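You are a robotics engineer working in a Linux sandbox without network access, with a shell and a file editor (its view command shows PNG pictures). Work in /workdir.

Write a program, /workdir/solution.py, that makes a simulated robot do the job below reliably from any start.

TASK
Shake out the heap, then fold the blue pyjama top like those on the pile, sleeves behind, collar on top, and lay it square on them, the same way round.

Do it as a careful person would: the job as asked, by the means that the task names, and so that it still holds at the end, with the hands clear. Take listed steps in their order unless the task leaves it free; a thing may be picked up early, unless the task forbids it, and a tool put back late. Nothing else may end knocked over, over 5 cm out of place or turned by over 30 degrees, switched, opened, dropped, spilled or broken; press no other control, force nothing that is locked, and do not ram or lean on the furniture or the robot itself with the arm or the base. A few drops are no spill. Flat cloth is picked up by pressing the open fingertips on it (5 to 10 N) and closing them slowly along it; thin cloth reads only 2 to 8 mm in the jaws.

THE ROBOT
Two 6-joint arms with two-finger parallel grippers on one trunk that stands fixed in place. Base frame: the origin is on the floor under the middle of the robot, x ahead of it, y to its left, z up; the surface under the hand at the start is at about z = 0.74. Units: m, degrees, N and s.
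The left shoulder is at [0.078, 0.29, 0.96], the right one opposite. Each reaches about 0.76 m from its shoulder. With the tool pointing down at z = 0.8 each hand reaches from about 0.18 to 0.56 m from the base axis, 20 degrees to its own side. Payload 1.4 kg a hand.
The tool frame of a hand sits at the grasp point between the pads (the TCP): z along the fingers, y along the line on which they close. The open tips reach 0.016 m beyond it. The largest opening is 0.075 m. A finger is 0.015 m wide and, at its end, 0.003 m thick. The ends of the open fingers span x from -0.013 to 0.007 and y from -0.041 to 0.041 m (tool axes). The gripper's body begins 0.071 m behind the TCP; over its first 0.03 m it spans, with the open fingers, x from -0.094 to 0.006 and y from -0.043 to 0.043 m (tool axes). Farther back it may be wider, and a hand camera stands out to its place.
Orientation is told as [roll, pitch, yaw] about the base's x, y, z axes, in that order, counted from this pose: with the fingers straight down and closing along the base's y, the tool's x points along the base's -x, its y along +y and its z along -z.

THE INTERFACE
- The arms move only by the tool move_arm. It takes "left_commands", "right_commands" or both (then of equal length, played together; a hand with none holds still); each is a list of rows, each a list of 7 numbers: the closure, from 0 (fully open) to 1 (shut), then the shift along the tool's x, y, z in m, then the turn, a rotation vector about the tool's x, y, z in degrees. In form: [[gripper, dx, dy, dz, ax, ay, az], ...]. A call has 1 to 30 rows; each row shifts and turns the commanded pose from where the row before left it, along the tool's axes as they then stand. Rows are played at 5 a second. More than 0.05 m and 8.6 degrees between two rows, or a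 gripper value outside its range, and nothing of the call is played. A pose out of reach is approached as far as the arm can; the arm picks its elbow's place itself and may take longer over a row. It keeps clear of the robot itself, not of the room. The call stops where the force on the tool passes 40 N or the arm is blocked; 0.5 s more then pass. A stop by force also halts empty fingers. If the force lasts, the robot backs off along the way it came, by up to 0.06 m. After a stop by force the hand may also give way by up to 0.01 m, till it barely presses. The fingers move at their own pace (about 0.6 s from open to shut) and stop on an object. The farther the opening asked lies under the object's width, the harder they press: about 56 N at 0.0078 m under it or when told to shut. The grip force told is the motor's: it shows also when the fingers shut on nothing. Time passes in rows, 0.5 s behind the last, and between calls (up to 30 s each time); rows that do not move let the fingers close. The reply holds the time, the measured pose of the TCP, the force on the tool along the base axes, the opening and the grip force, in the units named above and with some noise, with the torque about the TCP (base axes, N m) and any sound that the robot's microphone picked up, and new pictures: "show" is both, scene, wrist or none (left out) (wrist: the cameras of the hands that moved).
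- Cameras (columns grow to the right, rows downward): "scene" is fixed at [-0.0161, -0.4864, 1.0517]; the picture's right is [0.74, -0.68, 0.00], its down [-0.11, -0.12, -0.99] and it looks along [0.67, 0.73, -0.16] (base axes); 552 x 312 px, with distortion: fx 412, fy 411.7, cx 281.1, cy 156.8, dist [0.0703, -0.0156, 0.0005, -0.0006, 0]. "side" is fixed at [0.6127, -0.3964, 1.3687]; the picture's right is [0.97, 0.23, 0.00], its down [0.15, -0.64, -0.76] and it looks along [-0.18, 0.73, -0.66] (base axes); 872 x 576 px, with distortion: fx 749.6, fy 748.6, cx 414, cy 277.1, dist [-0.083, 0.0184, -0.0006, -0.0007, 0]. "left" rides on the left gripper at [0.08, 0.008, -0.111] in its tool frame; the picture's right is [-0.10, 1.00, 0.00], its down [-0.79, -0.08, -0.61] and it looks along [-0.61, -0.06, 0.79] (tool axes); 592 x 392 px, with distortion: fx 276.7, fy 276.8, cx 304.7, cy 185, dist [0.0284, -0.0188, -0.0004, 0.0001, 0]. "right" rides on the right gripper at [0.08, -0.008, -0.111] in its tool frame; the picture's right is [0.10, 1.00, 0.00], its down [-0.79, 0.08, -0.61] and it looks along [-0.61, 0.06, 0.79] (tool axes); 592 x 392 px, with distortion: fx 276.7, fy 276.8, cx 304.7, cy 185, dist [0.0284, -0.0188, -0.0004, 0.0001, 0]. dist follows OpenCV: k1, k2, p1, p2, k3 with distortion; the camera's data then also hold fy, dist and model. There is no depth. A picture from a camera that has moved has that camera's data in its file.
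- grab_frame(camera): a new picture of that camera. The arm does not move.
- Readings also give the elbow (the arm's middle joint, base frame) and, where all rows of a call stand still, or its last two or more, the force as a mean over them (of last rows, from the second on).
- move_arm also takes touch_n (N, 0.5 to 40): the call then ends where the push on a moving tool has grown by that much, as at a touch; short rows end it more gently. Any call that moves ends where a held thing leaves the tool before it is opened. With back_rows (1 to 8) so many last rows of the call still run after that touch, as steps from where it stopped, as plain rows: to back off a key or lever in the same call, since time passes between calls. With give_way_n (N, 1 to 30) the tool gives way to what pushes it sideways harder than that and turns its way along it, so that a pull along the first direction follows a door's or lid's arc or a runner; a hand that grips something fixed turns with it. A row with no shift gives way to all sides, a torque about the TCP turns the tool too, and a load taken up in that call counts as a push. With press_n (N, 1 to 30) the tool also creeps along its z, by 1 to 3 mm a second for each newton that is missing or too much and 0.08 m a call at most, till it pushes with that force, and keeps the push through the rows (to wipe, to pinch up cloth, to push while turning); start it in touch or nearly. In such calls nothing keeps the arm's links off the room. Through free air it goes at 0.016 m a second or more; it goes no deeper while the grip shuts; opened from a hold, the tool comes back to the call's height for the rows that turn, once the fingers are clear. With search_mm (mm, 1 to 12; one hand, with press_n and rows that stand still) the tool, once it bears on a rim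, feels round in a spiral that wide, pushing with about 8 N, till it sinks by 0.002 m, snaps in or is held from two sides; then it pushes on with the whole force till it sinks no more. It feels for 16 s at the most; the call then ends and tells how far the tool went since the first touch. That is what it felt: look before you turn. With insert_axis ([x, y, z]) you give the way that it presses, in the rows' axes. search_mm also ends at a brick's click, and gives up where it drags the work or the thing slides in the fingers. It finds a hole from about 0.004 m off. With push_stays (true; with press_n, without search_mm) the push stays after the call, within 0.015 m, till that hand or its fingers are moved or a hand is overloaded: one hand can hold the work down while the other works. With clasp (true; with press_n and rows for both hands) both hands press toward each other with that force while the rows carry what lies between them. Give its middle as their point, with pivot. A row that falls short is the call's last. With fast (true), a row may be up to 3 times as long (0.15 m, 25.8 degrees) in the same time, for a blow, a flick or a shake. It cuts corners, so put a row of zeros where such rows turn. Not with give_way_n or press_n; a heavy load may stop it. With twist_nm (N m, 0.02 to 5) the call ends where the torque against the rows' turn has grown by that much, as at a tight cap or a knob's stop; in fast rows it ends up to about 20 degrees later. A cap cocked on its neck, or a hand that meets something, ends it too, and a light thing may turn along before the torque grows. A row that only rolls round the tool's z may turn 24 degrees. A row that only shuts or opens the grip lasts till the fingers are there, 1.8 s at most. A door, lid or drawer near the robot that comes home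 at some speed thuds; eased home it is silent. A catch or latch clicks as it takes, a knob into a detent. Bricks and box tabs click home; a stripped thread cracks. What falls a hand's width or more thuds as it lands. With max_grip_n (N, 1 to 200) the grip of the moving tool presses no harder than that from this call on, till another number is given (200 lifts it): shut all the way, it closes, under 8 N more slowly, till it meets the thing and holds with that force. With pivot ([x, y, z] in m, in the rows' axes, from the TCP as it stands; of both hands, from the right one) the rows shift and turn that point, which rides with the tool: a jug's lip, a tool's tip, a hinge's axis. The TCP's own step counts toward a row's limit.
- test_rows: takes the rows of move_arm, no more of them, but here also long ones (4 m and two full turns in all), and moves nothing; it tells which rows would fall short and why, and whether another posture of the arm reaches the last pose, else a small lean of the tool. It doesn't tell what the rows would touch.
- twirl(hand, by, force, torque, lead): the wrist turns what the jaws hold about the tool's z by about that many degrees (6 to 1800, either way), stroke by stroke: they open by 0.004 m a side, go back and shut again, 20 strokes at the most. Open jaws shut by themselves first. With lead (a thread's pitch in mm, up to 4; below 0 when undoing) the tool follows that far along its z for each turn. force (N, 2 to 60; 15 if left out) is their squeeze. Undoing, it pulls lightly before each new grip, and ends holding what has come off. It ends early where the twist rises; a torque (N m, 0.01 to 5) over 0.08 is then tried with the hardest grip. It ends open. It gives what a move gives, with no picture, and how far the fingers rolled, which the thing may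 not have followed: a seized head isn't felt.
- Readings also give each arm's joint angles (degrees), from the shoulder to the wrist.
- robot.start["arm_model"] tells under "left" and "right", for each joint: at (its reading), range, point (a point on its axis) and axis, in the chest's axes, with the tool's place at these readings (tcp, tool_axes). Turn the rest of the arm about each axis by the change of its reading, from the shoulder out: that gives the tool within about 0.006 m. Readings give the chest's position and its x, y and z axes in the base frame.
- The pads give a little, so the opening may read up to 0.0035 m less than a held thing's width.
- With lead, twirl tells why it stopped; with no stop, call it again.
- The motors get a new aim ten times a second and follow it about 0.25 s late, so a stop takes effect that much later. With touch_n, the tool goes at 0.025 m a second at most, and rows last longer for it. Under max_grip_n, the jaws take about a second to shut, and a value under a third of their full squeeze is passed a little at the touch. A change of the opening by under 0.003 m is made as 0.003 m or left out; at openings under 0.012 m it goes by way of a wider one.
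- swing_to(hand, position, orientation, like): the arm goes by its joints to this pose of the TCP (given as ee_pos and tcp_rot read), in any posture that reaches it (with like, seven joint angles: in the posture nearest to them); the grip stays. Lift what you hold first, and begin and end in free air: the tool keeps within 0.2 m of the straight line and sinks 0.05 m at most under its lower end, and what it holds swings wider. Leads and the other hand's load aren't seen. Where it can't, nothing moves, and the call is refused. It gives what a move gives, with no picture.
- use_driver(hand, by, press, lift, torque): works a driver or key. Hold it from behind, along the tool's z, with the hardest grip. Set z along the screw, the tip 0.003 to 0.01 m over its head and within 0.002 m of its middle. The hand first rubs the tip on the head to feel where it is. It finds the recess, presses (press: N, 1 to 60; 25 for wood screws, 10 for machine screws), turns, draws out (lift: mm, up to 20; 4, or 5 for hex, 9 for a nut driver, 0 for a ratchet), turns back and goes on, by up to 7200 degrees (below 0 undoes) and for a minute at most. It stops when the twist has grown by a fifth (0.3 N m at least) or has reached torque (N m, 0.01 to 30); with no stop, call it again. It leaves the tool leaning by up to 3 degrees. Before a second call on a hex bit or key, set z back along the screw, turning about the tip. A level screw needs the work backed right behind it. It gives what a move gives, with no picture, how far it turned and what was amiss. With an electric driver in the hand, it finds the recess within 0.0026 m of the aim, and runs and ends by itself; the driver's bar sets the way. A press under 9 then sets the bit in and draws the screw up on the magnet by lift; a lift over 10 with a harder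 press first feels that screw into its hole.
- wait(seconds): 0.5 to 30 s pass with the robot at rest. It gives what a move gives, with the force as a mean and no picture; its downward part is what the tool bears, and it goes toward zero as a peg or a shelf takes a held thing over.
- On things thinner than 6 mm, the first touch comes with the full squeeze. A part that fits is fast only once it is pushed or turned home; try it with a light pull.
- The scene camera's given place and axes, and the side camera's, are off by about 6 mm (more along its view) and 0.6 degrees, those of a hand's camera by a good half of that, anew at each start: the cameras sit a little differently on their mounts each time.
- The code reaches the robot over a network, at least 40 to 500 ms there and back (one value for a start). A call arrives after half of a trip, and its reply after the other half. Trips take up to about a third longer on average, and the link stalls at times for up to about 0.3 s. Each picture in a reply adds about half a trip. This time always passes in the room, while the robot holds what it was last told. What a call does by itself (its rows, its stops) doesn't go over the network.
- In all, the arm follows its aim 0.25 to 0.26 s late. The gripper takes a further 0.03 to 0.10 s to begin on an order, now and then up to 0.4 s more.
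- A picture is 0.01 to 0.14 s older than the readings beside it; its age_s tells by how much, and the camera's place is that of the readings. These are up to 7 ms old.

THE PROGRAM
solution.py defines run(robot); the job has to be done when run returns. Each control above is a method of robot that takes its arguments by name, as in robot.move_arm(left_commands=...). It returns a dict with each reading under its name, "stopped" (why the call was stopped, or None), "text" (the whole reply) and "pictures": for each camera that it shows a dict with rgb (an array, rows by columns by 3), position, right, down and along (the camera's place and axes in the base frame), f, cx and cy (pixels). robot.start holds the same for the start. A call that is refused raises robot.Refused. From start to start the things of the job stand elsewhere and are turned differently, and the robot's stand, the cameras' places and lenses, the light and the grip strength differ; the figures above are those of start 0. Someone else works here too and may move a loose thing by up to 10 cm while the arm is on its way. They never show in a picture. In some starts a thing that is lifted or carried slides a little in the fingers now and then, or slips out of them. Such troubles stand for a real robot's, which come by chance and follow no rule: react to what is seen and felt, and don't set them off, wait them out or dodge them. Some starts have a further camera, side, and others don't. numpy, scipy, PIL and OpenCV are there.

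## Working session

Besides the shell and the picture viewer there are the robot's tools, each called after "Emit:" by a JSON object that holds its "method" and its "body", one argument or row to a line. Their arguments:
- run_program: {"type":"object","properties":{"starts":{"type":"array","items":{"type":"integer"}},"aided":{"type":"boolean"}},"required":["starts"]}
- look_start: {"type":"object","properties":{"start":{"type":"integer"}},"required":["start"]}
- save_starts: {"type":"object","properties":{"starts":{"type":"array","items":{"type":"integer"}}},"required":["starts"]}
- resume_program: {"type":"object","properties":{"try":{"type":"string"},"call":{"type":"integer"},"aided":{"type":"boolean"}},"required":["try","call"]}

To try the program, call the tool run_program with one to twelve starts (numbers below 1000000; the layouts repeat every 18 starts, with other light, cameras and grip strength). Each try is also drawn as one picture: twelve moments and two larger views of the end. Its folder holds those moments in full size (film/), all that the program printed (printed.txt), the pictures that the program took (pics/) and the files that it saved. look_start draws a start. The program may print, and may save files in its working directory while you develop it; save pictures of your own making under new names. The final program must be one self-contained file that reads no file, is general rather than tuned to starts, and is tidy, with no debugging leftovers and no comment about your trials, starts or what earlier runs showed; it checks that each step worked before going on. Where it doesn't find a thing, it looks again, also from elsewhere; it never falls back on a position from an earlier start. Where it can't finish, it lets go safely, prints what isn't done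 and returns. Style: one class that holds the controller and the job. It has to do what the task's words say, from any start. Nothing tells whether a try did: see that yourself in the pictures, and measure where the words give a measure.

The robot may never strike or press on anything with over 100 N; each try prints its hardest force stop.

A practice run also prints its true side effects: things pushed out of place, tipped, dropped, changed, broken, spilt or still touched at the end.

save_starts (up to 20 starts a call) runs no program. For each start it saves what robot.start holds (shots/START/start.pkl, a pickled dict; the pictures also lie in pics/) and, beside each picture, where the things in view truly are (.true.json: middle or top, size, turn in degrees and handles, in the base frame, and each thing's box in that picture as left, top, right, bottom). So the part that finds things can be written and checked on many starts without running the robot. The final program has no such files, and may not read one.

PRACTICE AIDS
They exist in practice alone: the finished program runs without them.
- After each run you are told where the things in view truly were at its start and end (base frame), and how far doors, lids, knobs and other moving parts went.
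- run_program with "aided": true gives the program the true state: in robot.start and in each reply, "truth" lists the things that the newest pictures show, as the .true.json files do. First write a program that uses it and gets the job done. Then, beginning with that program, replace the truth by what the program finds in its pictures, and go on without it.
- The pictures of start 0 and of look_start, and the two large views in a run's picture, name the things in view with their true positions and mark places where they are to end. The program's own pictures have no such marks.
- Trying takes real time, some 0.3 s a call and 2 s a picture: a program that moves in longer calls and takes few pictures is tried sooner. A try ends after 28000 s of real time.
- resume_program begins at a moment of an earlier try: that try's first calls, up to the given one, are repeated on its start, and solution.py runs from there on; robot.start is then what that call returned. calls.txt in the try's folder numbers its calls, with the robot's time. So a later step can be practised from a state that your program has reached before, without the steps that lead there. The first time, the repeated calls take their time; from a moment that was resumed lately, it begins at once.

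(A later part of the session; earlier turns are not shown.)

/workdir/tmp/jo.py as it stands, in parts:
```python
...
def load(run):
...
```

```bash
cd /workdir && cat src/b_ctrl.py
```

```text
class Folder:
    """Moves the arms, finds the things with the hand cameras, and does the job."""

    def __init__(self, robot):
        self.robot = robot
        self.reading = robot.start
        self.errors = {hand: 0 * ERROR_SPREAD for hand in HANDS}
        self.height_error = {hand: 0.0 for hand in HANDS}
        self.aim = {hand: self.measured(hand) for hand in HANDS}
        self.closure = {hand: float(np.clip(1 - self.opening(hand) / 0.075, 0, 1)) for hand in HANDS}
        self.holding = set()
        self.wall, self.left_wall, self.right_wall = 0.8, 0.39, -0.56
        self.pile = None

    # ------------------------------------------------------------ moving

    def read_tool(self, hand):
        axes = Rotation.from_euler('xyz', self.reading[hand + '_tcp_rot'], degrees=True).as_matrix() @ DOWN
        return self.reading[hand + '_ee_pos'] + TIP * axes[:, 2], axes

    def measured(self, hand):
        tip, axes = self.read_tool(hand)
        pose = pose_of(*displaced(tip, axes, self.errors[hand][:6] @ twists(hand, tip, axes)))
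        return pose - self.height_error[hand] * UP

    def opening(self, hand):
        return self.reading[hand + '_grip_width']

    def rows(self, hand, poses, closures):
        """The rows of move_arm that lead from the present aim through the poses."""
        poses = np.vstack([self.aim[hand], poses])
        tips, axes = poses[:, :3], axes_of(poses)
        tips, axes = displaced(tips, axes, -self.errors[hand][:6] @ twists(hand, tips, axes))
        shifts = np.einsum('nji,nj->ni', axes[:-1], np.diff(tips - TIP * axes[..., 2], axis=0))
        turns = Rotation.from_matrix(axes[:-1].transpose(0, 2, 1) @ axes[1:]).as_rotvec(degrees=True)
        return np.c_[np.clip(closures, 0, 1), shifts, turns].tolist()

    def spaced(self, ways, step, turn):
        """Poses from the present aims through the ways' poses, in step for both hands."""
        keys = np.array([np.vstack([self.aim[hand], way]) for hand, way in ways.items()])
        tracks = []
        for start, end in zip(keys.transpose(1, 0, 2), keys.transpose(1, 0, 2)[1:]):
            size = max(np.linalg.norm((end - start)[:, :3], axis=1).max() / step,
                       abs(end - start)[:, 3:].sum(1).max() / turn)
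            tracks.extend(np.linspace(start, end, max(int(np.ceil(size)), 1) + 1)[1:])
        return dict(zip(ways, np.array(tracks).transpose(1, 0, 2)))

    def move(self, ways, closure=None, step=0.044, rest=0, **options):
        """Go straight through the poses. Tells whether the hands got to the end."""
        tracks = self.spaced(ways, step, 8.5)
        count = len(next(iter(tracks.values())))
        closures = {}
        for hand, track in tracks.items():
            last = self.closure[hand] if closure is None or hand in self.holding else closure
            closures[hand] = np.r_[np.linspace(self.closure[hand], last, count + 1)[1:], [last] * rest]
            tracks[hand] = np.vstack([track] + [track[-1]] * rest)
        for first in range(0, count + rest, 30):
            part = slice(first, first + 30)
            commands = {hand + '_commands': self.rows(hand, track[part], closures[hand][part])
                        for hand, track in tracks.items()}
            self.reading = self.robot.move_arm(**commands, **options)
            cut_short = self.reading.get('stopped') or any('reach' in key for key in self.reading)
            for hand, track in tracks.items():
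                self.aim[hand], self.closure[hand] = track[part][-1].copy(), closures[hand][part][-1]
                if cut_short:
                    self.aim[hand] = self.measured(hand)
                    if hand not in self.holding:
                        self.closure[hand] = float(np.clip(1 - self.opening(hand) / 0.075, 0, 1))
                elif 'press_n' in options:
                    self.aim[hand][:3] = self.measured(hand)[:3] - [0, 0, 0.003]
            if cut_short:
                return False
        return True

    def stay(self, hands, rows, closure=None, **options):
        """Rows that keep the aim, while the fingers move or the tool presses."""
        return self.move({hand: [self.aim[hand]] * rows for hand in hands}, closure, **options)

    def strain(self, tracks, caution):
        """For each pose, how far it goes beyond the arms' reach, into the room or toward the other arm."""
        balls, terms = {}, []
        for hand in HANDS:
            slack, balls[hand] = posture(hand, tracks.get(hand, self.aim[hand]), self.errors[hand][:6])
            if hand not in tracks:
                continue
            points = balls[hand]
            free = [box_distance(points - STAND_MIDDLE, STAND_HALF) - 0.015 * caution, points[..., 2] - TABLE,
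                    self.wall - points[..., 0], self.left_wall - points[..., 1], points[..., 1] - self.right_wall]
            if self.pile is not None:
                u, v = cloth_coordinates(self.pile, points)
                local = np.stack([u - (LENGTH + self.pile['crease']) / 2, v, points[..., 2] - TABLE], -1)
                free.append(box_distance(local, np.r_[PILE_HALF, PILE_TOP - TABLE]))
            free = np.stack([(distance - RADII).min(-1) for distance in free], -1)
            terms += [4 * np.maximum(2 + 3 * caution - slack, 0), 2000 * np.maximum(0.016 - free, 0)]
        terms.append(1000 * np.maximum(0.03 + 0.01 * caution - ball_gaps(balls['left'], balls['right']), 0))
        return np.concatenate(terms, -1)

    def eased(self, tracks, firmness, before=None, caution=1):
        """The tracks with their angles changed as little and as smoothly as the arms' limits allow."""
        hands = list(tracks)
        wanted = np.hstack([tracks[hand][:, 3:] for hand in hands])
        count, width = wanted.shape
        steps = np.eye(count) - np.eye(count, k=-1)
        smooth = np.kron(np.vstack([0.3 * steps, (steps @ steps)[1:]]), np.eye(width))
        start = np.tile(np.hstack([(before or self.aim)[hand][3:] for hand in hands]), count)
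        weights = np.hstack([np.broadcast_to(firmness, (count, 3))] * len(hands)).ravel()
        stiffness = smooth.T @ smooth + np.diag(weights ** 2)
        pull = smooth.T @ smooth @ start + weights ** 2 * wanted.ravel()

        def turned(angles):
            parts = np.hsplit(angles.reshape(count, width), len(hands))
            return {hand: np.c_[tracks[hand][:, :3], part] for hand, part in zip(hands, parts)}

        def strain_at(angles):
            return self.strain(turned(angles), caution)

        def cost(angles):
            return (strain_at(angles) ** 2).sum() + angles @ stiffness @ angles - 2 * pull @ angles

        angles, damping = wanted.ravel().copy(), 0.01
        for _ in range(60):
            strain, now = strain_at(angles), cost(angles)
            slopes = np.stack([strain_at(angles + np.tile(nudge, count)) - strain
                               for nudge in 0.05 * np.eye(width)], -1) / 0.05
            matrix = stiffness.copy()
            for row, slope in enumerate(slopes):
                block = slice(row * width, (row + 1) * width)
                matrix[block, block] += slope.T @ slope
            gradient = np.einsum('nkw,nk->nw', slopes, strain).ravel() + stiffness @ angles - pull
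            for _ in range(8):
                trial = angles - np.clip(np.linalg.solve(matrix + damping * np.eye(len(angles)), gradient), -6, 6)
                gain = now - cost(trial)
                if gain > 0:
                    angles, damping = trial, damping / 4
                    break
                damping = 5 * damping + 0.01
            if gain < 0.05:
                break
        return turned(angles)

    def follow(self, ways, closure=None, step=0.03, rest=0, exact=False, firmness=(0.4, 0.12, 0.1)):
        """Go through the poses with angles that suit the arms, and with wider margins after each stop.

        With exact, the last angles are kept.
        """
        for caution in (1, 2, 3):
            tracks = self.spaced(ways, step, 8.0)
            weights = np.tile(firmness, (len(next(iter(tracks.values()))), 1))
            if exact:
                weights[-1] = 100
            done = self.move(self.eased(tracks, weights, caution=caution), closure, rest=rest)
            if done or any(self.opening(hand) < 0.001 for hand in self.holding):
                return done
            missed = sum(np.linalg.norm(track[:, :3] - self.aim[hand][:3], axis=1) for hand, track in tracks.items())
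            ways = {hand: track[min(missed.argmin() + 2, len(track) - 1):] for hand, track in tracks.items()}
        return False

    # ------------------------------------------------------------ seeing

    def view(self, hand, picture):
        """A picture with its camera's place and axes in the frame of the tool as it is read."""
        tip, axes = self.read_tool(hand)
        return {'hand': hand, 'rgb': picture['rgb'], 'lens': lens_of(picture), 'tip': tip, 'axes': axes,
                'twists': twists(hand, tip, axes), 'place': axes.T @ (picture['position'] - tip),
                'frame': axes.T @ np.array([picture['right'], picture['down'], picture['along']], float).T}

    def snap(self):
        return [self.view(hand, self.robot.grab_frame(camera=hand)['pictures'][hand]) for hand in HANDS]

    @staticmethod
    def camera_of(view, errors):
        tip, axes = displaced(view['tip'], view['axes'], errors[:6] @ view['twists'])
        turn = Rotation.from_rotvec(errors[6:9]).as_matrix()
        return tip + axes @ (view['place'] + errors[9:]), axes @ turn @ view['frame']

    def on_plane(self, view, errors, directions, z):
        place, frame = self.camera_of(view, errors)
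        sight = directions @ frame.T
        return place[:2] + sight[:, :2] * (z - place[2]) / np.minimum(sight[:, 2:], -0.05)

    def survey(self, views, colour, z, cell=0.005):
        """A map of the plane at height z: 1 where the colour is seen, -1 where it is not, 0 where hidden."""
        grid = np.stack(np.meshgrid(np.arange(-0.2, 1.1, cell), np.arange(-1.0, 0.8, cell), indexing='ij'), -1)
        votes = np.zeros(grid.shape[:2], np.float32)
        for view in views:
            mask, hidden, _ = find_colour(view['rgb'], colour)
            place, frame = self.camera_of(view, self.errors[view['hand']])
            local = (np.dstack([grid, np.full(votes.shape, z)]) - place) @ frame
            near = np.hypot(local[..., 0], local[..., 1]) < 1.4 * local[..., 2]
            pixels = np.full(grid.shape, -1, np.float32)
            pixels[near] = cv2.projectPoints(local[near], np.zeros(3), np.zeros(3), *view['lens'])[0][:, 0]
            seen = np.where(mask, 1, np.where(hidden, 0, -0.7)).astype(np.float32)
            votes += cv2.remap(seen, pixels, None, cv2.INTER_NEAREST)
        return grid, np.sign(votes)

    def mismatch(self, views, colour, top, spots):
        """How much of what is seen near these spots is at odds with the outline."""
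        grid, votes = self.survey(views, colour, top['z'])
        near = np.linalg.norm(grid[..., None, :] - spots, axis=-1).min(-1) < 0.2
        distance, votes = outside_by(top, grid[near]), votes[near]
        return np.sum((abs(distance) > 0.015) & (distance * votes > 0)) / max(np.sum((distance < 0) & (votes != 0)), 300)

    def search(self, views, colour, top, headings, cell=0.005):
        """The outline at the places and headings where it covers the colour best, the best first."""
        grid, votes = self.survey(views, colour, top['z'], cell)
        middle_u = (LENGTH + max(top['crease'], 0)) / 2
        half = int((LENGTH - middle_u + 0.09) / cell)
        patch = (np.stack(np.mgrid[-half:half + 1, -half:half + 1], -1)) * cell
        found = []
        for heading in headings:
            x, y = -middle_u * unit(heading)
            inside = outside_by({**top, 'x': x, 'y': y, 'heading': heading}, patch) < 0
            scores = cv2.matchTemplate(votes, inside.astype(np.float32), cv2.TM_CCORR)
            row, column = np.unravel_index(scores.argmax(), scores.shape)
            x, y = grid[row + half, column + half] + [x, y]
            found.append((scores[row, column], {**top, 'x': x, 'y': y, 'heading': float(heading)}))
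        return [shape for _, shape in sorted(found, key=lambda pair: -pair[0])]

    def locate(self, views, colour, top, spread, turn, calibrate=False):
        """The best fit of the outline anywhere on the table, turned by up to turn degrees."""
        guesses = []
        for guess in self.search(views, colour, top, top['heading'] + np.arange(-turn, turn + 1, 10)):
            if all(abs(wrapped(guess['heading'] - other['heading'])) > 25 for other in guesses):
                guesses.append(guess)
        fits = [self.fit(views, colour, guess, spread, calibrate) for guess in guesses[:6]]
        return max(fits, key=lambda shape: shape['seen'] + shape['agrees'])

    def fit(self, views, colour, top, spread, calibrate=False):
        """Fit the outline to the colour's edges. Spread names the values to fit and how far each may be off.

        With calibrate, the errors of the arms' readings are fitted too. The result also holds the edges'
        points, how much of the outline was seen, and how much of the edges agrees with it.
        """
        rays = []
        for view in views:
            edge = find_colour(view['rgb'], colour)[2]
            if len(edge) >= 30:
                directions = np.c_[cv2.undistortPoints(edge[:, None], *view['lens'])[:, 0], np.ones(len(edge))]
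                rays.append((view, directions[::1 + len(edge) // 300]))
        if not rays:
            return {**top, 'seen': 0.0, 'agrees': 0.0}
        spread = {'x': 0.05, 'y': 0.05, 'heading': 10.0, **spread}
        arms = np.tile(ERROR_SPREAD, 2 * calibrate)
        sigmas = np.r_[list(spread.values()), arms, [np.radians(0.4)] * 3 * len(rays)]

        def unpack(guess):
            values, errors, wobbles = np.split(guess * sigmas, [len(spread), len(spread) + len(arms)])
            shape = {**top, **{name: top[name] + value for name, value in zip(spread, values)}}
            errors = dict(zip(HANDS, errors.reshape(2, -1))) if calibrate else self.errors
            edges = [self.on_plane(view, errors[view['hand']] + np.pad(wobble, (6, 3)), directions, shape['z'])
                     for (view, directions), wobble in zip(rays, wobbles.reshape(-1, 3))]
            return shape, errors, np.vstack(edges)

        def misfit(guess, tolerance):
            shape, _, edges = unpack(guess)
            distance = outside_by(shape, edges)
            return np.r_[150 * distance / np.sqrt(1 + (distance / tolerance) ** 2), guess]

        guess = np.zeros(len(sigmas))
        for tolerance in (0.04, 0.012, 0.004):
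            guess = least_squares(misfit, guess, args=(tolerance,), max_nfev=15, ftol=1e-4).x
        shape, errors, edges = unpack(guess)
        return {**shape, 'errors': errors, 'edges': edges,
                'seen': np.mean(cKDTree(edges).query(rim_of(shape))[0] < 0.012),
                'agrees': np.mean(abs(outside_by(shape, edges)) < 0.008)}
```

```bash
cd /workdir && cat src/c_job.py
```

```text
    # ------------------------------------------------------------ looking for things

    def look_from(self, poses):
        self.follow(poses, closure=1, step=0.044, rest=2)
        return self.snap()

    def look_over_table(self, near, y):
        """Both cameras look over the table from the line x = near on, at either side of y."""
        y = np.clip(y, -0.15, 0.12)
        return self.look_from({hand: [max(near + 0.03, 0.22), y + side * 0.17, 0.99, 0, -5, 0]
                               for hand, side in SIDES.items()})

    def look_over_pile(self, middle, shift=0.0, yaw=0.0):
        """Both cameras look at that place on the right, the left one from as near as it comfortably gets."""
        x, y = np.maximum(middle - 0.085 * unit(yaw) + [0, shift], [0.26, self.right_wall + 0.12])
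        return self.look_from({'left': [np.clip(x, 0.3, 0.36), max(y + 0.26, -0.13), 0.96, -35, 0, -25],
                               'right': [x, y, 1.0, yaw, -10, 0]})

    def find_open_top(self, views):
        """Find the top lying open, and from many views of it how the arms differ from their readings."""
        top = self.locate(views, 'blue', outline(), {'scale': 0.003}, 180, calibrate=True)
        for shift in (0, 0.06, -0.06):
            x, y = middle_of(top) if top['agrees'] > 0.7 else (0.42, 0.0)
            self.wall = min(self.wall, x + LENGTH / 2)
            views = views + self.look_over_pile([x, y + shift - 0.4])
            views += self.look_over_table(x - LENGTH / 2, y + shift)
            views += self.look_from({hand: [x, y + side * 0.17, 0.92, 90, tilt, 0]
                                     for (hand, side), tilt in zip(SIDES.items(), (0, -5))})
            top = self.locate(views, 'blue', outline(), {'scale': 0.003}, 180, calibrate=True)
            if top['seen'] > 0.8 and top['agrees'] > 0.8:
                self.errors = top['errors']
                self.aim = {hand: self.measured(hand) for hand in HANDS}
                self.wall = rim_of(top)[:, 0].max()
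                return top, views
            views = []
        raise RuntimeError('the blue top was not found lying open')

    def find_halved_top(self, expected):
        """Look for the top that is folded across, from further places too until its outline is clear."""
        spread = {'scale': 0.003, 'crease': 0.02, 'crease_slant': 0.05, 'hem': 0.02, 'hem_slant': 0.05,
                  'left': 0.02, 'left_slant': 0.1, 'right': 0.02, 'right_slant': 0.1}
        views, top = [], expected
        for shift, turn in ((0, 0), (0.06, -15), (-0.06, 15)):
            from_above, _ = self.look_from({'left': [*point_on(top, CREASE, shift), 1.0, top['heading'] + turn, -3, 0],
                                            'right': [0.3, middle_of(top)[1] - 0.26, 1.0, -20, 0, 0]})
            views.append(from_above)
            top = self.locate(views, 'blue', halved(heading=expected['heading']), spread, 30)
            if top['seen'] > 0.6 and top['agrees'] > 0.75:
                return top
            top = top if top['agrees'] > 0.5 else expected
        if top is expected:
            raise RuntimeError('the blue top was not found folded across')
        return top

    def find_top_again(self, top):
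        if top['crease'] > 0:
            return self.find_halved_top(top)
        return self.find_open_top(self.look_over_table(top['x'], top['y']))[0]

    def find_pile(self, middle, heading, views=()):
        """Look for the pile's top in these views, and from further places until its outline is clear."""
        for shift, yaw in ((0, 0), (0.08, -25), (-0.04, 15), (-0.1, -10)):
            views = views or self.look_over_pile(middle, shift, heading + yaw)
            found = self.locate(views, 'green', folded(heading=heading), {'scale': 0.015}, 40)
            if found['seen'] > 0.7 and found['agrees'] > 0.75 and abs(found['scale'] - 1) < 0.06:
                self.pile = placed(folded(), middle_of(found), found['heading'])
                return self.pile
            views, middle = (), middle_of(found) if found['agrees'] > 0.6 else middle
        raise RuntimeError('the pile was not found')

    def find_laid_top(self):
        """Look for the folded top on the pile, from further places too until its outline is clear."""
        views, expected = [], {**self.pile, 'z': PILE_TOP + 0.012}
        for shift, yaw in ((0, 0), (0.06, -20), (-0.04, 15)):
            _, from_above = self.look_over_pile(middle_of(expected), shift, expected['heading'] + yaw)
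            views.append(from_above)
            top = self.locate(views, 'blue', expected, {'left': 0.01, 'right': 0.01, 'crease': 0.02}, 10)
            if top['seen'] > 0.55 and top['agrees'] > 0.55:
                return top
        raise RuntimeError('the blue top was not found folded on the pile')

    # ------------------------------------------------------------ handling cloth

    def pinch_poses(self, top, places, turn):
        """Poses at the places on the top, with level fingertips and within the arms' limits."""
        wanted = {}
        for hand, (u, v, tilt) in places.items():
            u = max(u, top['crease'] + top['crease_slant'] * v + INSET)
            wanted[hand] = np.r_[point_on(top, u, v), top['z'], top['heading'] + turn, tilt, 0]
        tracks = self.eased({hand: np.array([pose + 0.04 * UP, pose]) for hand, pose in wanted.items()},
                            (1.2, 0.1, 100), before=wanted)
        return {hand: track[-1] for hand, track in tracks.items()}

    def pinch(self, spots):
        """Press the open fingertips on the cloth, close them and lift a little.

        Returns the poses in which they first pressed on it, or None if a hand got nothing.
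        """
        self.move({hand: spot + 0.017 * UP for hand, spot in spots.items()}, step=0.02, rest=2)
        self.aim = {hand: self.measured(hand) for hand in HANDS}
        self.move({hand: spot + np.r_[-0.013 * axes_of(spot)[:2, 2], 0.007, 0, 0, 0] for hand, spot in spots.items()},
                  rest=1)
        self.stay(HANDS, 6, press_n=7)
        misses = {hand: (self.measured(hand) - spot)[:3] for hand, spot in spots.items()}
        if all(np.linalg.norm(miss) < 0.025 for miss in misses.values()):
            for hand, miss in misses.items():
                self.height_error[hand] += miss[2]
                self.aim[hand][2] -= miss[2]
            touch = {hand: self.measured(hand) for hand in HANDS}
            if not self.stay(HANDS, 5, closure=1, rest=1, press_n=7):
                self.stay(HANDS, 1, closure=1, rest=2)
            self.holding = set(HANDS)
            self.move({hand: touch[hand] + 0.035 * UP for hand in HANDS}, step=0.02)
            if self.holds():
                return touch
            self.move({hand: touch[hand] + 0.012 * UP for hand in HANDS}, step=0.02)
        self.release(np.zeros(2))
        return None

    def holds(self):
        return all(0.001 < self.opening(hand) < 0.02 for hand in HANDS)

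    def take(self, top, places, turn):
        """Pinch the top at the places; where it has moved or a pinch does not take, look again and try anew.

        Returns the top, and the poses in which the hands took it.
        """
        settled = False
        for _ in range(5):
            spots = self.pinch_poses(top, places, turn)
            self.follow({hand: spot + 0.06 * UP for hand, spot in spots.items()}, closure=1 - PINCH_OPENING / 0.075,
                        step=0.04, rest=2, exact=True)
            if settled or self.mismatch(self.snap(), 'blue', top, [spot[:2] for spot in spots.values()]) < 0.04:
                touch = self.pinch(spots)
                if touch:
                    return top, touch
            before, top = top, self.find_top_again(top)
            settled = apart(top, before) < 0.015
        raise RuntimeError('the blue top could not be pinched')

    @staticmethod
    def spanned(span, middle, height, direction, tilts, leans, turn=0):
        """Poses for both hands, a span apart along the direction, and turned against it by so much."""
        return {hand: np.r_[middle + side * span / 2 * unit(direction), height, direction + turn, tilt, lean]
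                for (hand, side), tilt, lean in zip(SIDES.items(), tilts, leans)}

    def carry(self, *keys, **options):
        """Take the top through these pairs of poses."""
        self.follow({hand: [key[hand] for key in keys] for hand in HANDS}, **{'step': 0.025, **options})
        if not self.holds():
            raise RuntimeError('the blue top slipped from a hand')
        if any(np.linalg.norm((self.measured(hand) - keys[-1][hand])[:3]) > 0.06 for hand in HANDS):
            raise RuntimeError('the hands were stopped while they carried the blue top')

    def trim(self):
        """Take the arms' sag out of the aims that follow."""
        for hand in HANDS:
            self.aim[hand][:3] = self.measured(hand)[:3]

    def release(self, outward):
        """Open, and draw the fingers off outward so that the pleats fall flat."""
        self.holding.clear()
        self.stay(HANDS, 1, closure=0.45, rest=2)
        self.follow({hand: [self.aim[hand] + np.r_[0.03 * outward, height, 0, 0, 0] for height in (0.03, 0.11)]
                     for hand in HANDS}, step=0.02)

    def let_go(self):
        """Lower whatever is still held, and take the hands off it."""
        if self.holding:
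            self.follow({hand: np.r_[aim[:2], min(aim[2], PILE_TOP + 0.04), aim[3:]] for hand, aim in self.aim.items()})
            self.release(np.zeros(2))

    # ------------------------------------------------------------ sliding the pile

    def place_in_reach(self, pile):
        """The pile moved just so far that the left hand reaches over all of it."""
        middle = middle_of(pile)
        for distance in np.arange(0, 0.4, 0.01):
            heading = pile['heading'] - np.clip(130 * distance, 0, max(pile['heading'] + 18, 0))
            across = (heading + pile['heading']) / 2 + 90
            way = heading_of([np.clip(middle[0], 0.38, min(self.wall - 0.25, 0.44)) - middle[0], distance])
            goal = placed(pile, middle + distance * unit(np.clip(way, across - 22, across + 22)), heading)
            if np.linalg.norm(from_middle(goal, -0.093, -HALF_WIDTH) - SHOULDER['left'][:2]) < REACH:
                break
        return goal

    def slide_pile(self, goal):
        """Push the pile with the right fingertips, at the spot on its side that also turns it as wanted."""
        pile, turn = self.pile, goal['heading'] - self.pile['heading']
        side = np.sign((middle_of(goal) - middle_of(pile)) @ unit(pile['heading'] + 90))
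        starts, ends = (from_middle(shape, np.linspace(-0.06, 0.06, 49), -side * PILE_HALF[1]) for shape in (pile, goal))
        levers, ways = (starts + ends - middle_of(pile) - middle_of(goal)) / 2, ends - starts
        turns = (levers[:, 0] * ways[:, 1] - levers[:, 1] * ways[:, 0]) / (0.08 ** 2 + dot(levers, levers))
        best = abs(np.degrees(turns) - turn).argmin()
        start, end, off = starts[best], ends[best], -side * unit(pile['heading'] + 90)
        if side > 0:
            angles = (pile['heading'], np.clip(200 * (start[0] - 0.32), 0, 38), -6)
            gap, low, firmness = 0.027, 0.013, (0.4, 0.05, 0.6)
        else:
            angles = (pile['heading'] + 75, -10, 0)
            gap, low, firmness = 0.045, 0.016, (0.2, 0.6, 0.05)

        def pose(point, away, height):
            return np.r_[point + away * off, TABLE + height, angles]

        self.follow({'right': pose(start, gap, 0.13)}, closure=1, step=0.044, firmness=firmness)
        self.pile = None
        if self.follow({'right': pose(start, gap, 0.025)}, step=0.02, rest=1, firmness=firmness):
            self.aim['right'][:3] = self.measured('right')[:3]
            push = self.spaced({'right': [pose(start, gap - 0.01, low), pose(end, 0.004, low)]}, 0.012, 8)
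            self.move(self.eased(push, firmness), rest=1)
        end = self.aim['right'][:2]
        self.follow({'right': [pose(end, 0.02, 0.02), pose(end, gap, 0.14)]}, firmness=firmness)
        self.pile = goal

    def bring_pile_in_reach(self):
        for _ in range(4):
            goal = self.place_in_reach(self.pile)
            if apart(goal, self.pile) < 0.025:
                return
            self.slide_pile(goal)
            self.find_pile(middle_of(goal), goal['heading'])
        raise RuntimeError('the pile could not be slid within reach of both hands')

    def put_pile_back(self, home, top):
        """Slide the pile home, following it by the top that now covers it."""
        for _ in range(3):
            pile, before = self.pile, top
            if apart(home, pile) < 0.025:
                return
            self.slide_pile(home)
            top = self.find_laid_top()
            self.pile = placed(pile, middle_of(pile) + middle_of(top) - middle_of(before),
                               pile['heading'] + top['heading'] - before['heading'])
        if apart(home, self.pile) > 0.05:
            raise RuntimeError('the pile is not back in its place')

    # ------------------------------------------------------------ the job

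    def shake_and_fold_across(self, top):
        """Lift the top by its crease, shake it, and lay it down, collar to the right, on its hem half."""
        top, touch = self.take(top, ON_CREASE, 90)
        left, right = touch['left'], touch['right']
        middle, direction = (left + right)[:2] / 2, heading_of(left - right)
        span, forward = np.linalg.norm((left - right)[:2]) + 0.003, unit(HALVED_HEADING)

        def key(ahead, height, leans):
            return self.spanned(span, HALVED_AT + ahead * forward, TABLE + height, HALVED_HEADING + 90,
                                (left[4], 0), leans)

        self.carry(self.spanned(span, middle - [0.04, 0], 1.06, direction, (left[4], right[4]), (-15, -15)))
        self.move({hand: [aim + SHAKE, aim] * 4 for hand, aim in self.aim.items()}, step=0.1, rest=4, fast=True)
        self.carry(key(0.13, 0.245, (-45, -10)), rest=4)
        self.trim()
        self.carry(key(0.125, 0.212, (-45, -10)), key(-0.02, 0.083, (-33, -17)), step=0.015)
        self.trim()
        self.carry(key(-0.075, 0.028, (-27, -20)), key(PLEAT - 0.115, 0.02, (-25, -20)), step=0.015)
        self.release(-forward)
        return self.find_halved_top(placed(halved(), HALVED_AT, HALVED_HEADING))

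    def fold_sides_onto_pile(self, top):
        """Lift the top by its left fold and lay it on the pile, to the right and back, sleeves underneath."""
        top, touch = self.take(top, ON_LEFT_FOLD, 0)
        left, right = touch['left'], touch['right']
        middle, direction = (left + right)[:2] / 2, heading_of(left - right)
        span, tilts = np.linalg.norm((left - right)[:2]), np.add((left[4], right[4]), FAN)
        off_middle = cloth_coordinates(top, middle)[0] - (LENGTH + top['crease']) / 2
        heading = self.pile['heading']

        def held(place, height, direction, leans):
            poses = self.spanned(span, place, height, direction, tilts, leans, -180)
            hanging = np.interp(height - PILE_TOP, (0.16, HANGING[2]), (0, 1))
            return {hand: pose + hanging * UNCURL[hand] for hand, pose in poses.items()}

        def key(ahead, aside, height):
            return held(from_middle(self.pile, off_middle + ahead, aside), PILE_TOP + height,
                        heading + 180 + SLANT, (-50, 100 * height))

        self.carry(held(middle - [0.05, 0], 0.98, direction, (-10, 10)),
                   held(np.array([0.42, middle[1] - 0.04]), PILE_TOP + HANGING[2], direction + 15, (-20, 30)),
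                   firmness=FIRM)
        self.carry(key(*HANGING), rest=3, firmness=FIRM)
        self.trim()
        self.carry(*(key(*place) for place in DRAGGING), step=0.02, firmness=FIRM)
        self.trim()
        self.carry(key(*TURNING), step=0.015, rest=2, firmness=FIRM)
        self.carry(key(*COMING_BACK), step=0.015, firmness=FIRM)
        self.trim()
        self.carry(*(key(*place) for place in SETTING_DOWN), step=0.015, firmness=FIRM)
        self.release(unit(heading + 90))
        return self.find_laid_top()

    def lies_neatly(self, top):
        """Whether the folded top has the pile's heading, and reaches just to its edges on all four sides."""
        edges = np.percentile(cloth_coordinates(self.pile, top['edges']), (1, 99), axis=1)
        wanted = [[self.pile['crease'], -HALF_WIDTH], [LENGTH, HALF_WIDTH]]
        return abs(edges - wanted).max() < NEAT and abs(top['heading'] - self.pile['heading']) < 10

    def do_job(self):
        top, views = self.find_open_top([self.view(hand, self.robot.start['pictures'][hand]) for hand in HANDS])
        self.find_pile(middle_of(top) - [0, 0.4], 0, views)
        self.right_wall = rim_of(self.pile)[:, 1].min() - 0.07
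        top = self.shake_and_fold_across(top)
        home = self.find_pile(middle_of(self.pile), self.pile['heading'])
        self.bring_pile_in_reach()
        top = self.fold_sides_onto_pile(self.find_halved_top(top))
        neat = self.lies_neatly(top)
        self.put_pile_back(home, top)
        if not neat:
            raise RuntimeError('the blue top is on the pile, but does not lie square on it')
        print('Done: the blue top lies folded on the pile.')


def run(robot):
    folder = Folder(robot)
    try:
        folder.do_job()
    except (RuntimeError, robot.Refused) as problem:
        folder.let_go()
        print('Not done:', problem)
```

```bash
cd /workdir && cat src/z_debug.py && cat mk.sh && ls tools && cat tools/corn.py && cat tools/top.py && cat tools/dryall.sh
```

```text
# ================= DEV ONLY =================
import pickle, time, sys
np.set_printoptions(precision=3, suppress=True, linewidth=200)
def brief(t):
    return ' '.join(f"{k}={t[k]:.3f}" for k in t if k not in ('errors', 'edges') and t[k] not in (1.0, -1.0, 0.0))
class Dev(Folder):
    def __init__(s, robot):
        super().__init__(robot); s.log = []; s.n = 0; s.truth = robot.start.get('truth'); s.dry = type(robot).__name__ == 'Fake'
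    def who(s):
        f = sys._getframe(2); out = []
        while f and len(out) < 4:
            if f.f_code.co_name not in ('move', 'follow', 'stay', 'look_from', 'run', 'do_job', 'main', '<module>') and f.f_code.co_filename == __file__: out.append(f.f_code.co_name)
            f = f.f_back
        return out
    def shot(s, tag, cams=('side',)):
        if s.dry: return
        for c in cams:
            try: r = s.robot.grab_frame(camera=c)
            except s.robot.Refused: continue
            if r.get('truth'): s.truth = r['truth']
            if c in r['pictures']: cv2.imwrite(f'v_{s.n:03d}_{tag}_{c}.jpg', r['pictures'][c]['rgb'][:, :, ::-1])
    def thing(s, n):
        return next((t for t in s.truth or [] if n in t['name']), None)
    def tell(s, tag, cams=('side', 'scene')):
        s.n += 1; s.shot(tag, cams)
        if s.dry: return
        T = s.thing('blue')
        if T: print('  TELL', s.n, tag, T.get('own_corners'), 'neck', T.get('neck'), 'top', T.get('top_z'), 'corners', T.get('corners'))
        for c in ('green', 'red'):
            T = s.thing(c)
            if T: print('     ', c, T['centre'], T['yaw'] + 90)
    def move(s, ways, closure=None, step=0.044, rest=0, **o):
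        tr = s.spaced(ways, step, 8.5); st = s.strain(tr, 1); who = s.who(); s.n += 1
        ok = super().move(ways, closure, step, rest, **o)
        out = f"#{s.n} {s.reading['time_s']:.0f}s {who[0][:8] if who else ''} n{len(st)}"
        if st.max() > 14: out += f" STRAIN {st.max():.0f}@{np.unravel_index(st.argmax(), st.shape)}".replace('np.int64', '')
        for h in ways:
            m = s.measured(h); out += f" |{h[0]} {m[:3]} {m[3:].round()} e{((m - s.aim[h])[:3] * 1000).round()} F{s.reading[h + '_wrist_force'][2]:.0f} w{s.opening(h) * 1000:.1f}"
            if 'press_n' in o: out += f" T{axes_of(m)[:, 0] @ s.reading[h + '_wrist_torque']:.2f}"
        if not ok: out += f" STOP {s.reading.get('stopped')} {[(k, s.reading[k]) for k in s.reading if 'reach' in k]}"
        print(out)
        if who and (who[0] == 'carry' and 'fold_sides_onto_pile' in who or who[0] == 'shake_and_fold_across' or (who[0] == 'pinch' and s.holding)):
            s.shot(who[0][:5], ('side', 'scene'))
            T = s.thing('blue')
            if T and who[0] == 'carry': print('      hem', T.get('own_corners', [])[:2], 'slv', T.get('own_corners', [])[2:], 'neck', T.get('neck'))
        if who and who[0] == 'pinch' and 'fold_sides_onto_pile' in who and ('press_n' in o and closure is None or s.holding): s.shot('grip', ('left', 'right'))
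        return ok
    def snap(s):
        if s.dry: return [{'hand': h} for h in HANDS]
        V = super().snap(); s.log.append(('views', s.n, V, s.errors))
        for v in V: cv2.imwrite(f"v_{s.n:03d}_look_{v['hand']}.jpg", v['rgb'][:, :, ::-1])
        return V
    def mismatch(s, views, colour, top, spots):
        if s.dry: return 0
        m = super().mismatch(views, colour, top, spots); print(f'   mismatch {colour} {m:.3f}'); return m
    def slide_pile(s, goal):
        s.pushed = 1; print('  SLIDE', middle_of(s.pile), round(s.pile['heading']), '->', middle_of(goal), round(goal['heading'])); super().slide_pile(goal)
    def find_laid_top(s):
        t = super().find_laid_top(); s.tell('back' if getattr(s, 'laid', 0) else 'laid'); s.laid = 1; return t
    def lies_neatly(s, top):
        if s.dry: return True
        ok = super().lies_neatly(top); print('  NEAT', ok, (np.percentile(cloth_coordinates(s.pile, top['edges']), (1, 99), axis=1) - [[s.pile['crease'], -HALF_WIDTH], [LENGTH, HALF_WIDTH]]).ravel(), round(top['heading'] - s.pile['heading'], 1), s.height_error); return ok
    def find_pile(s, middle, heading, views=()):
        s.want = placed(folded(), middle, heading); return super().find_pile(middle, heading, views)
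    def find_halved_top(s, expected):
        s.want = expected; return super().find_halved_top(expected)
    def locate(s, views, colour, top, spread, turn, calibrate=False):
        if s.dry: return s.robot.locate(s, colour, s.want if colour == 'green' or 0.744 < top['z'] < 0.77 else top, calibrate)
        t = super().locate(views, colour, top, spread, turn, calibrate); s.log.append(('locate', s.n, colour, dict(t), top))
        print('  SEE', colour, brief(t), 'mid', middle_of(t), *([np.degrees(v[:6]).round(1) for v in t['errors'].values()] if calibrate and 'errors' in t else []))
        if s.truth is not None:
            s.shot('see'); T = s.thing(colour)
            if T: print('  TRUE', *(f'{k}={T[k]}' for k in ('centre', 'yaw', 'neck') if k in T), T.get('own_corners', '')[:2], 'neck seen', point_on(t, 0.434, 0))
        return t
def run(robot):
    b = Dev(robot); t = time.time(); out = sys.stdout
    if not b.dry: sys.stdout = open('log.txt', 'w', buffering=1)
    V = globals().get('VAR', {}).get(tuple(robot.start['left_ee_pos']), {}); print('VARIANT', V); globals().update({**DEFAULTS, **V})
    try: b.do_job()
    except (RuntimeError, robot.Refused) as problem: print('Not done:', problem); print('Not done:', problem, file=out); b.let_go()
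    finally:
        sys.stdout = out
        b.shot('end', ('side', 'scene')); pickle.dump(b.log, open('log.pkl', 'wb')); print('real', round(time.time() - t))
DEFAULTS = {k: v for k, v in globals().items() if k.isupper()}
#!/bin/bash
# mk.sh final | mk.sh dev [extra.py]
cd /workdir
if [ "$1" = final ]; then cat src/a_head.py src/b_ctrl.py src/c_job.py > solution.py
else shift; cat src/a_head.py src/b_ctrl.py src/c_job.py src/z_debug.py "$@" > solution.py; fi
python3 -m py_compile solution.py
ang.py
col.py
corn.py
corn2.py
cross.py
dry.py
dryall.sh
feasA.py
fov.py
geo.py
grip.py
half.py
hang.py
inboard.py
mkstate.py
mont.py
obl.py
piles.py
pilesh.py
pnp.py
probe.py
reach.py
relays.py
seq.py
seq2.py
skew.py
state.py
tab.py
templ.py
top.py
tvis.py
var.py
vm.sh
zoom.py
import sys,re,glob,numpy as np
sys.path.insert(0,'/workdir'); from solution import *
A=[]
for run in [r for g in sys.argv[1].split(',') for r in sorted(glob.glob('/workdir/runs/'+g),key=lambda r:int(r.split('start')[1]))]:
    T=open(run+'/log.txt').read().split('\n'); idx=[i for i,l in enumerate(T) if l.startswith('  TELL') and 'green' in T[i+1]]
    if not idx: continue
    i=idx[-1]; Q=np.array([np.array(m.split(','),float) for m in re.findall(r'\[([-0-9., ]+)\]',T[i])]); top=float(re.search(r'top ([0-9.]+)',T[i])[1])
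    g=np.array(re.findall(r'\[([-0-9., ]+)\]',T[i+1])[0].split(','),float); h=float(T[i+1].split()[-1])
    L=np.c_[(Q[:,:2]-g[:2])@unit(h),(Q[:,:2]-g[:2])@unit(h+90)]*1000; C=L[5:]; C=C[np.lexsort((-np.sign(C[:,1]),-np.sign(C[:,0])))]
    row=np.r_[C.ravel(),L[4],L[0],L[1],L[2],L[3],(top-0.782)*1000]; A.append(row)
    print(run.split('/')[-1].ljust(14),'FL %4.0f %4.0f FR %4.0f %4.0f NL %4.0f %4.0f NR %4.0f %4.0f | neck %4.0f %3.0f | hem %4.0f %3.0f %4.0f %3.0f | slv %3.0f %3.0f %3.0f %3.0f | top %2.0f'%tuple(row))
for n,f in (('mean',np.mean),('std',np.std)): print(n.ljust(14),'FL %4.0f %4.0f FR %4.0f %4.0f NL %4.0f %4.0f NR %4.0f %4.0f | neck %4.0f %3.0f | hem %4.0f %3.0f %4.0f %3.0f | slv %3.0f %3.0f %3.0f %3.0f | top %2.0f'%tuple(f(A,0)))
# top.py 'runs-glob' [which: laid|last] : rectified views of the result, with the true green rectangle
import sys,re,glob,pickle,cv2,numpy as np
sys.path.insert(0,'/workdir'); import solution as S
from solution import *
which=sys.argv[2] if len(sys.argv)>2 else 'laid'; ims=[]; N=400; c=0.00085
for run in [r for g in sys.argv[1].split(',') for r in sorted(glob.glob('/workdir/runs/'+g),key=lambda r:int(r.split('start')[1]))]:
    L=pickle.load(open(run+'/log.pkl','rb')); txt=open(run+'/log.txt').read().split('\n')
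    idx=[i for i,e in enumerate(L) if e[0]=='locate' and e[2]=='blue' and e[3]['z']>0.77]
    if not idx: print(run,'none'); continue
    i=idx[0] if which=='laid' else idx[-1]; e=[x for x in L[:i] if x[0]=='views'][-1]; v=[v for v in e[2] if v['hand']=='right'][0]
    P=[x for x in L[:idx[0]] if x[0]=='locate' and x[2]=='green'][-1][3]
    if which!='laid': P=L[i][3]
    m,h=middle_of(P),P['heading']
    a,l=np.meshgrid((N/2-np.arange(N))*c,(N/2-np.arange(N))*c,indexing='ij'); g=m+a[...,None]*unit(h)+l[...,None]*unit(h+90)
    pl,fr=Folder.camera_of(v,e[3]['right']); loc=(np.dstack([g,np.full((N,N),0.792)])-pl)@fr
    px=cv2.projectPoints(loc.reshape(-1,3),np.zeros(3),np.zeros(3),*v['lens'])[0].reshape(N,N,2).astype(np.float32)
    im=cv2.remap(v['rgb'][:,:,::-1].copy(),px,None,cv2.INTER_CUBIC)
    cv2.rectangle(im,(int(N/2-.0945/c),int(N/2-.1145/c)),(int(N/2+.0945/c),int(N/2+.1145/c)),(0,0,255),1)
    cv2.putText(im,run.split('/')[-1],(4,16),0,0.5,(0,255,255),1); ims.append(im)
ims+=[0*ims[0]]*(-len(ims)%4); cv2.imwrite('/workdir/tmp/a.png',np.vstack([np.hstack(ims[i:i+4]) for i in range(0,len(ims),4)]))
#!/bin/bash
cd /workdir; (OMP_NUM_THREADS=1 python3 tools/dry.py $(seq 1 9) > tmp/dry1.txt 2>&1 & OMP_NUM_THREADS=1 python3 tools/dry.py $(seq 10 18) > tmp/dry2.txt 2>&1; wait); cat tmp/dry1.txt tmp/dry2.txt > tmp/dry.txt
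python3 - <<'E'
import re
for blk in open('/workdir/tmp/dry.txt').read().split('=====')[1:]:
    L=[l for l in blk.split('\n') if '|l' in l and '|r' in l]; k=max(i for i,l in enumerate(L) if ' pinch n6' in l); A=lambda l:[list(map(float,m.split())) for m in re.findall(r'\] \[([^]]*)\] e',l)]
    print(blk.split()[0].ljust(3),'yaw %3.0f %3.0f'%tuple(a[0] for a in A(L[k])),' | '.join(' '.join('%3.0f/%3.0f'%tuple(a[1:]) for a in A(l)) for l in [L[k]]+L[k+3:k+9]),*re.findall(r'(\w+) n\d+ STRAIN (\S+ \S+)',blk),*re.findall(r'Not done.*|Error.*',blk),re.findall(r'WALLS.*\[(.*)\]',blk))
E
```

```bash
cd /workdir && grep -h NEAT runs/027_*/log.txt; python3 tools/corn.py '027_*'; ls runs/027_start88; cat runs/027_start88/printed.txt | tail -30
```

```text
  NEAT True [0.006 0.008 0.014 0.007] -0.8 {'left': np.float64(0.000892575951320862), 'right': np.float64(0.0014669105106196456)}
  NEAT True [-0.001  0.005  0.008  0.004] 0.7 {'left': np.float64(-0.00567507644083165), 'right': np.float64(0.0015203563233839867)}
  NEAT True [ 0.002  0.002  0.012 -0.002] -0.6 {'left': np.float64(0.00048486230555544463), 'right': np.float64(0.0016948619275011234)}
  NEAT True [-0.    -0.001  0.013  0.004] 1.4 {'left': np.float64(-3.291083580825305e-05), 'right': np.float64(0.0008935799342987272)}
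  NEAT True [0.007 0.001 0.016 0.005] -1.6 {'left': np.float64(0.0036949323132120515), 'right': np.float64(0.0025471786854124323)}
  NEAT True [-0.001 -0.006  0.004  0.001] 0.1 {'left': np.float64(0.004316820065424887), 'right': np.float64(0.0023538033692633853)}
  NEAT True [-0.003 -0.004  0.     0.003] 2.1 {'left': np.float64(0.0029358133286242483), 'right': np.float64(0.002416266552426438)}
  NEAT True [ 0.002 -0.002  0.013  0.008] 2.4 {'left': np.float64(-0.003393646004813844), 'right': np.float64(0.003569925524242068)}
  NEAT True [0.003 0.004 0.004 0.008] -1.7 {'left': np.float64(0.006326735140648743), 'right': np.float64(0.005005905953688217)}
  NEAT True [-0.001 -0.002  0.011  0.001] 0.9 {'left': np.float64(0.0042161348477781635), 'right': np.float64(-0.0029900754630365345)}
  NEAT True [ 0.011 -0.004  0.02   0.008] -0.7 {'left': np.float64(0.0027755834413800695), 'right': np.float64(0.009211668275985074)}
  NEAT True [ 0.002 -0.002  0.012  0.007] 4.7 {'left': np.float64(0.011698314619754235), 'right': np.float64(-0.003601367837593461)}
027_start72    FL   99   83 FR  108  -82 NL -100   82 NR -103  -75 | neck  108  -2 | hem  100  25   90   9 | slv  27  75  18 -37 | top 34
027_start74    FL   94   85 FR  103  -83 NL -103   88 NR -107  -73 | neck  104   2 | hem   95  25   88  12 | slv  25  73  16 -18 | top 41
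027_start75    FL   98   78 FR  104  -88 NL  -99   76 NR -105  -79 | neck  107  -9 | hem   99  18   93   3 | slv  22  77  21 -35 | top 33
027_start76    FL   86   90 FR  107  -80 NL -104   75 NR -108  -93 | neck  103 -10 | hem   91  34   84  16 | slv  -7  71  23  -7 | top 34
027_start77    FL  102   83 FR  106  -88 NL  -91   85 NR -100  -75 | neck  114 -11 | hem   97  20   97  -2 | slv   9  69  46 -27 | top 39
027_start79    FL   90   82 FR  104  -92 NL  -99   74 NR -100  -90 | neck  105  -2 | hem   98  26   86  -9 | slv  30  51  32 -44 | top 35
027_start81    FL   84   92 FR  102  -89 NL  -94   77 NR -105  -96 | neck  106  -9 | hem   95  22   73   7 | slv  -4  63  41 -24 | top 37
027_start83    FL   97   95 FR  116  -88 NL -104   78 NR  -96  -77 | neck  102   3 | hem  103  40  109 -21 | slv  31  55  16 -37 | top 45
027_start85    FL   88   96 FR  107  -82 NL -100   84 NR -111  -74 | neck  106  -3 | hem   99  24   78  -9 | slv  11  67  41 -27 | top 39
027_start87    FL   88   85 FR  104  -79 NL -114   76 NR -108  -90 | neck  104   1 | hem   90  21   90   1 | slv  10  66  28 -25 | top 32
027_start88    FL  102   91 FR  111  -97 NL  -96   84 NR -100  -85 | neck  116   0 | hem  103  20   93 -28 | slv  41  46  16 -39 | top 30
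027_start89    FL   87   91 FR  115  -78 NL -105   69 NR  -95  -90 | neck  105   0 | hem   77  25   87  -1 | slv   5  65  28 -33 | top 41
mean           FL   93   88 FR  107  -86 NL -101   79 NR -103  -83 | neck  107  -3 | hem   96  25   89  -2 | slv  17  65  27 -29 | top 37
std            FL    6    5 FR    4    5 NL    6    5 NR    5    8 | neck    4   5 | hem    7   6    9  13 | slv  14   9  10  10 | top  4
calls.txt
film
film.png
log.pkl
log.txt
pics
printed.txt
solution.py
v_000_see_side.jpg
v_001_look_left.jpg
v_001_look_right.jpg
v_002_look_left.jpg
v_002_look_right.jpg
v_003_look_left.jpg
v_003_look_right.jpg
v_003_see_side.jpg
v_004_look_left.jpg
v_004_look_right.jpg
v_009_pinch_scene.jpg
v_009_pinch_side.jpg
v_011_shake_scene.jpg
v_011_shake_side.jpg
v_017_look_left.jpg
v_017_look_right.jpg
v_017_see_side.jpg
v_018_look_left.jpg
v_018_look_right.jpg
v_018_see_side.jpg
v_023_look_left.jpg
v_023_look_right.jpg
v_023_see_side.jpg
v_024_look_left.jpg
v_024_look_right.jpg
v_024_see_side.jpg
v_025_look_left.jpg
v_025_look_right.jpg
v_028_grip_left.jpg
v_028_grip_right.jpg
v_031_grip_left.jpg
v_031_grip_right.jpg
v_031_pinch_scene.jpg
v_031_pinch_side.jpg
v_032_carry_scene.jpg
v_032_carry_side.jpg
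v_033_carry_scene.jpg
v_033_carry_side.jpg
v_034_carry_scene.jpg
v_034_carry_side.jpg
v_035_carry_scene.jpg
v_035_carry_side.jpg
v_036_carry_scene.jpg
v_036_carry_side.jpg
v_037_carry_scene.jpg
v_037_carry_side.jpg
v_038_carry_scene.jpg
v_038_carry_side.jpg
v_039_carry_scene.jpg
v_039_carry_side.jpg
v_042_look_left.jpg
v_042_look_right.jpg
v_042_see_side.jpg
v_043_laid_scene.jpg
v_043_laid_side.jpg
v_048_look_left.jpg
v_048_look_right.jpg
v_048_see_side.jpg
v_049_back_scene.jpg
v_049_back_side.jpg
v_049_end_scene.jpg
v_049_end_side.jpg
real 1597
```

```bash
cd /workdir && python3 - <<'E'
import json,glob
f=sorted(glob.glob('shots/0/pics/*side*.true.json'))[0]
print(json.dumps(json.load(open(f)),indent=0)[:3000])
E
grep -n "STOP" runs/027_*/log.txt | cut -c1-400
```

```text
{
"time_s": 0.0,
"things": [
{
"name": "blue pyjama top",
"centre": [
0.513,
0.102,
0.742
],
"corners": [
[
0.28,
-0.063,
0.742
],
[
0.626,
-0.151,
0.743
],
[
0.63,
0.353,
0.743
],
[
0.283,
0.27,
0.742
]
],
"top_z": 0.748,
"own_corners": [
[
0.283,
0.27,
0.742
],
[
0.28,
-0.063,
0.742
],
[
0.626,
-0.151,
0.743
],
[
0.63,
0.353,
0.743
]
],
"lies_open": 1.0,
"neck": [
0.716,
0.1,
0.742
],
"box": [
157,
265,
643,
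589
]
}
]
}
runs/027_start88/log.txt:47:#29 114s pinch n5 |l [0.493 0.138 0.746] [-79.  37.   1.] e[0. 0. 0.] F4 w11.0 T0.05 |r [ 0.517 -0.005  0.747] [-86.  -1.   1.] e[0. 0. 0.] F4 w10.6 T-0.06 STOP stopped in row 4 (right hand): the held thing left the tool; the commanded pose is now the measured one []
runs/027_start88/log.txt:54:#34 137s carry n21 |l [ 0.253 -0.368  0.913] [-13.  23. -53.] e[0. 0. 0.] F1 w4.6 |r [ 0.407 -0.395  0.909] [-11.  -0.  13.] e[0. 0. 0.] F-1 w6.1 STOP None [('left hand out of reach, approached as far as the arm can', 'row 20 (row 20: the arm would meet the other arm; short by 0.005 m and 0.0 degrees)')]
runs/027_start88/log.txt:56:#35 138s carry n2 |l [ 0.253 -0.367  0.912] [-12.  23. -52.] e[0. 0. 0.] F0 w4.6 |r [ 0.403 -0.405  0.904] [-11.   0.  13.] e[0. 0. 0.] F0 w6.1 STOP None [('left hand out of reach, approached as far as the arm can', 'row 1 (row 1: the arm would meet the other arm; short by 0.011 m and 5.0 degrees)')]
```

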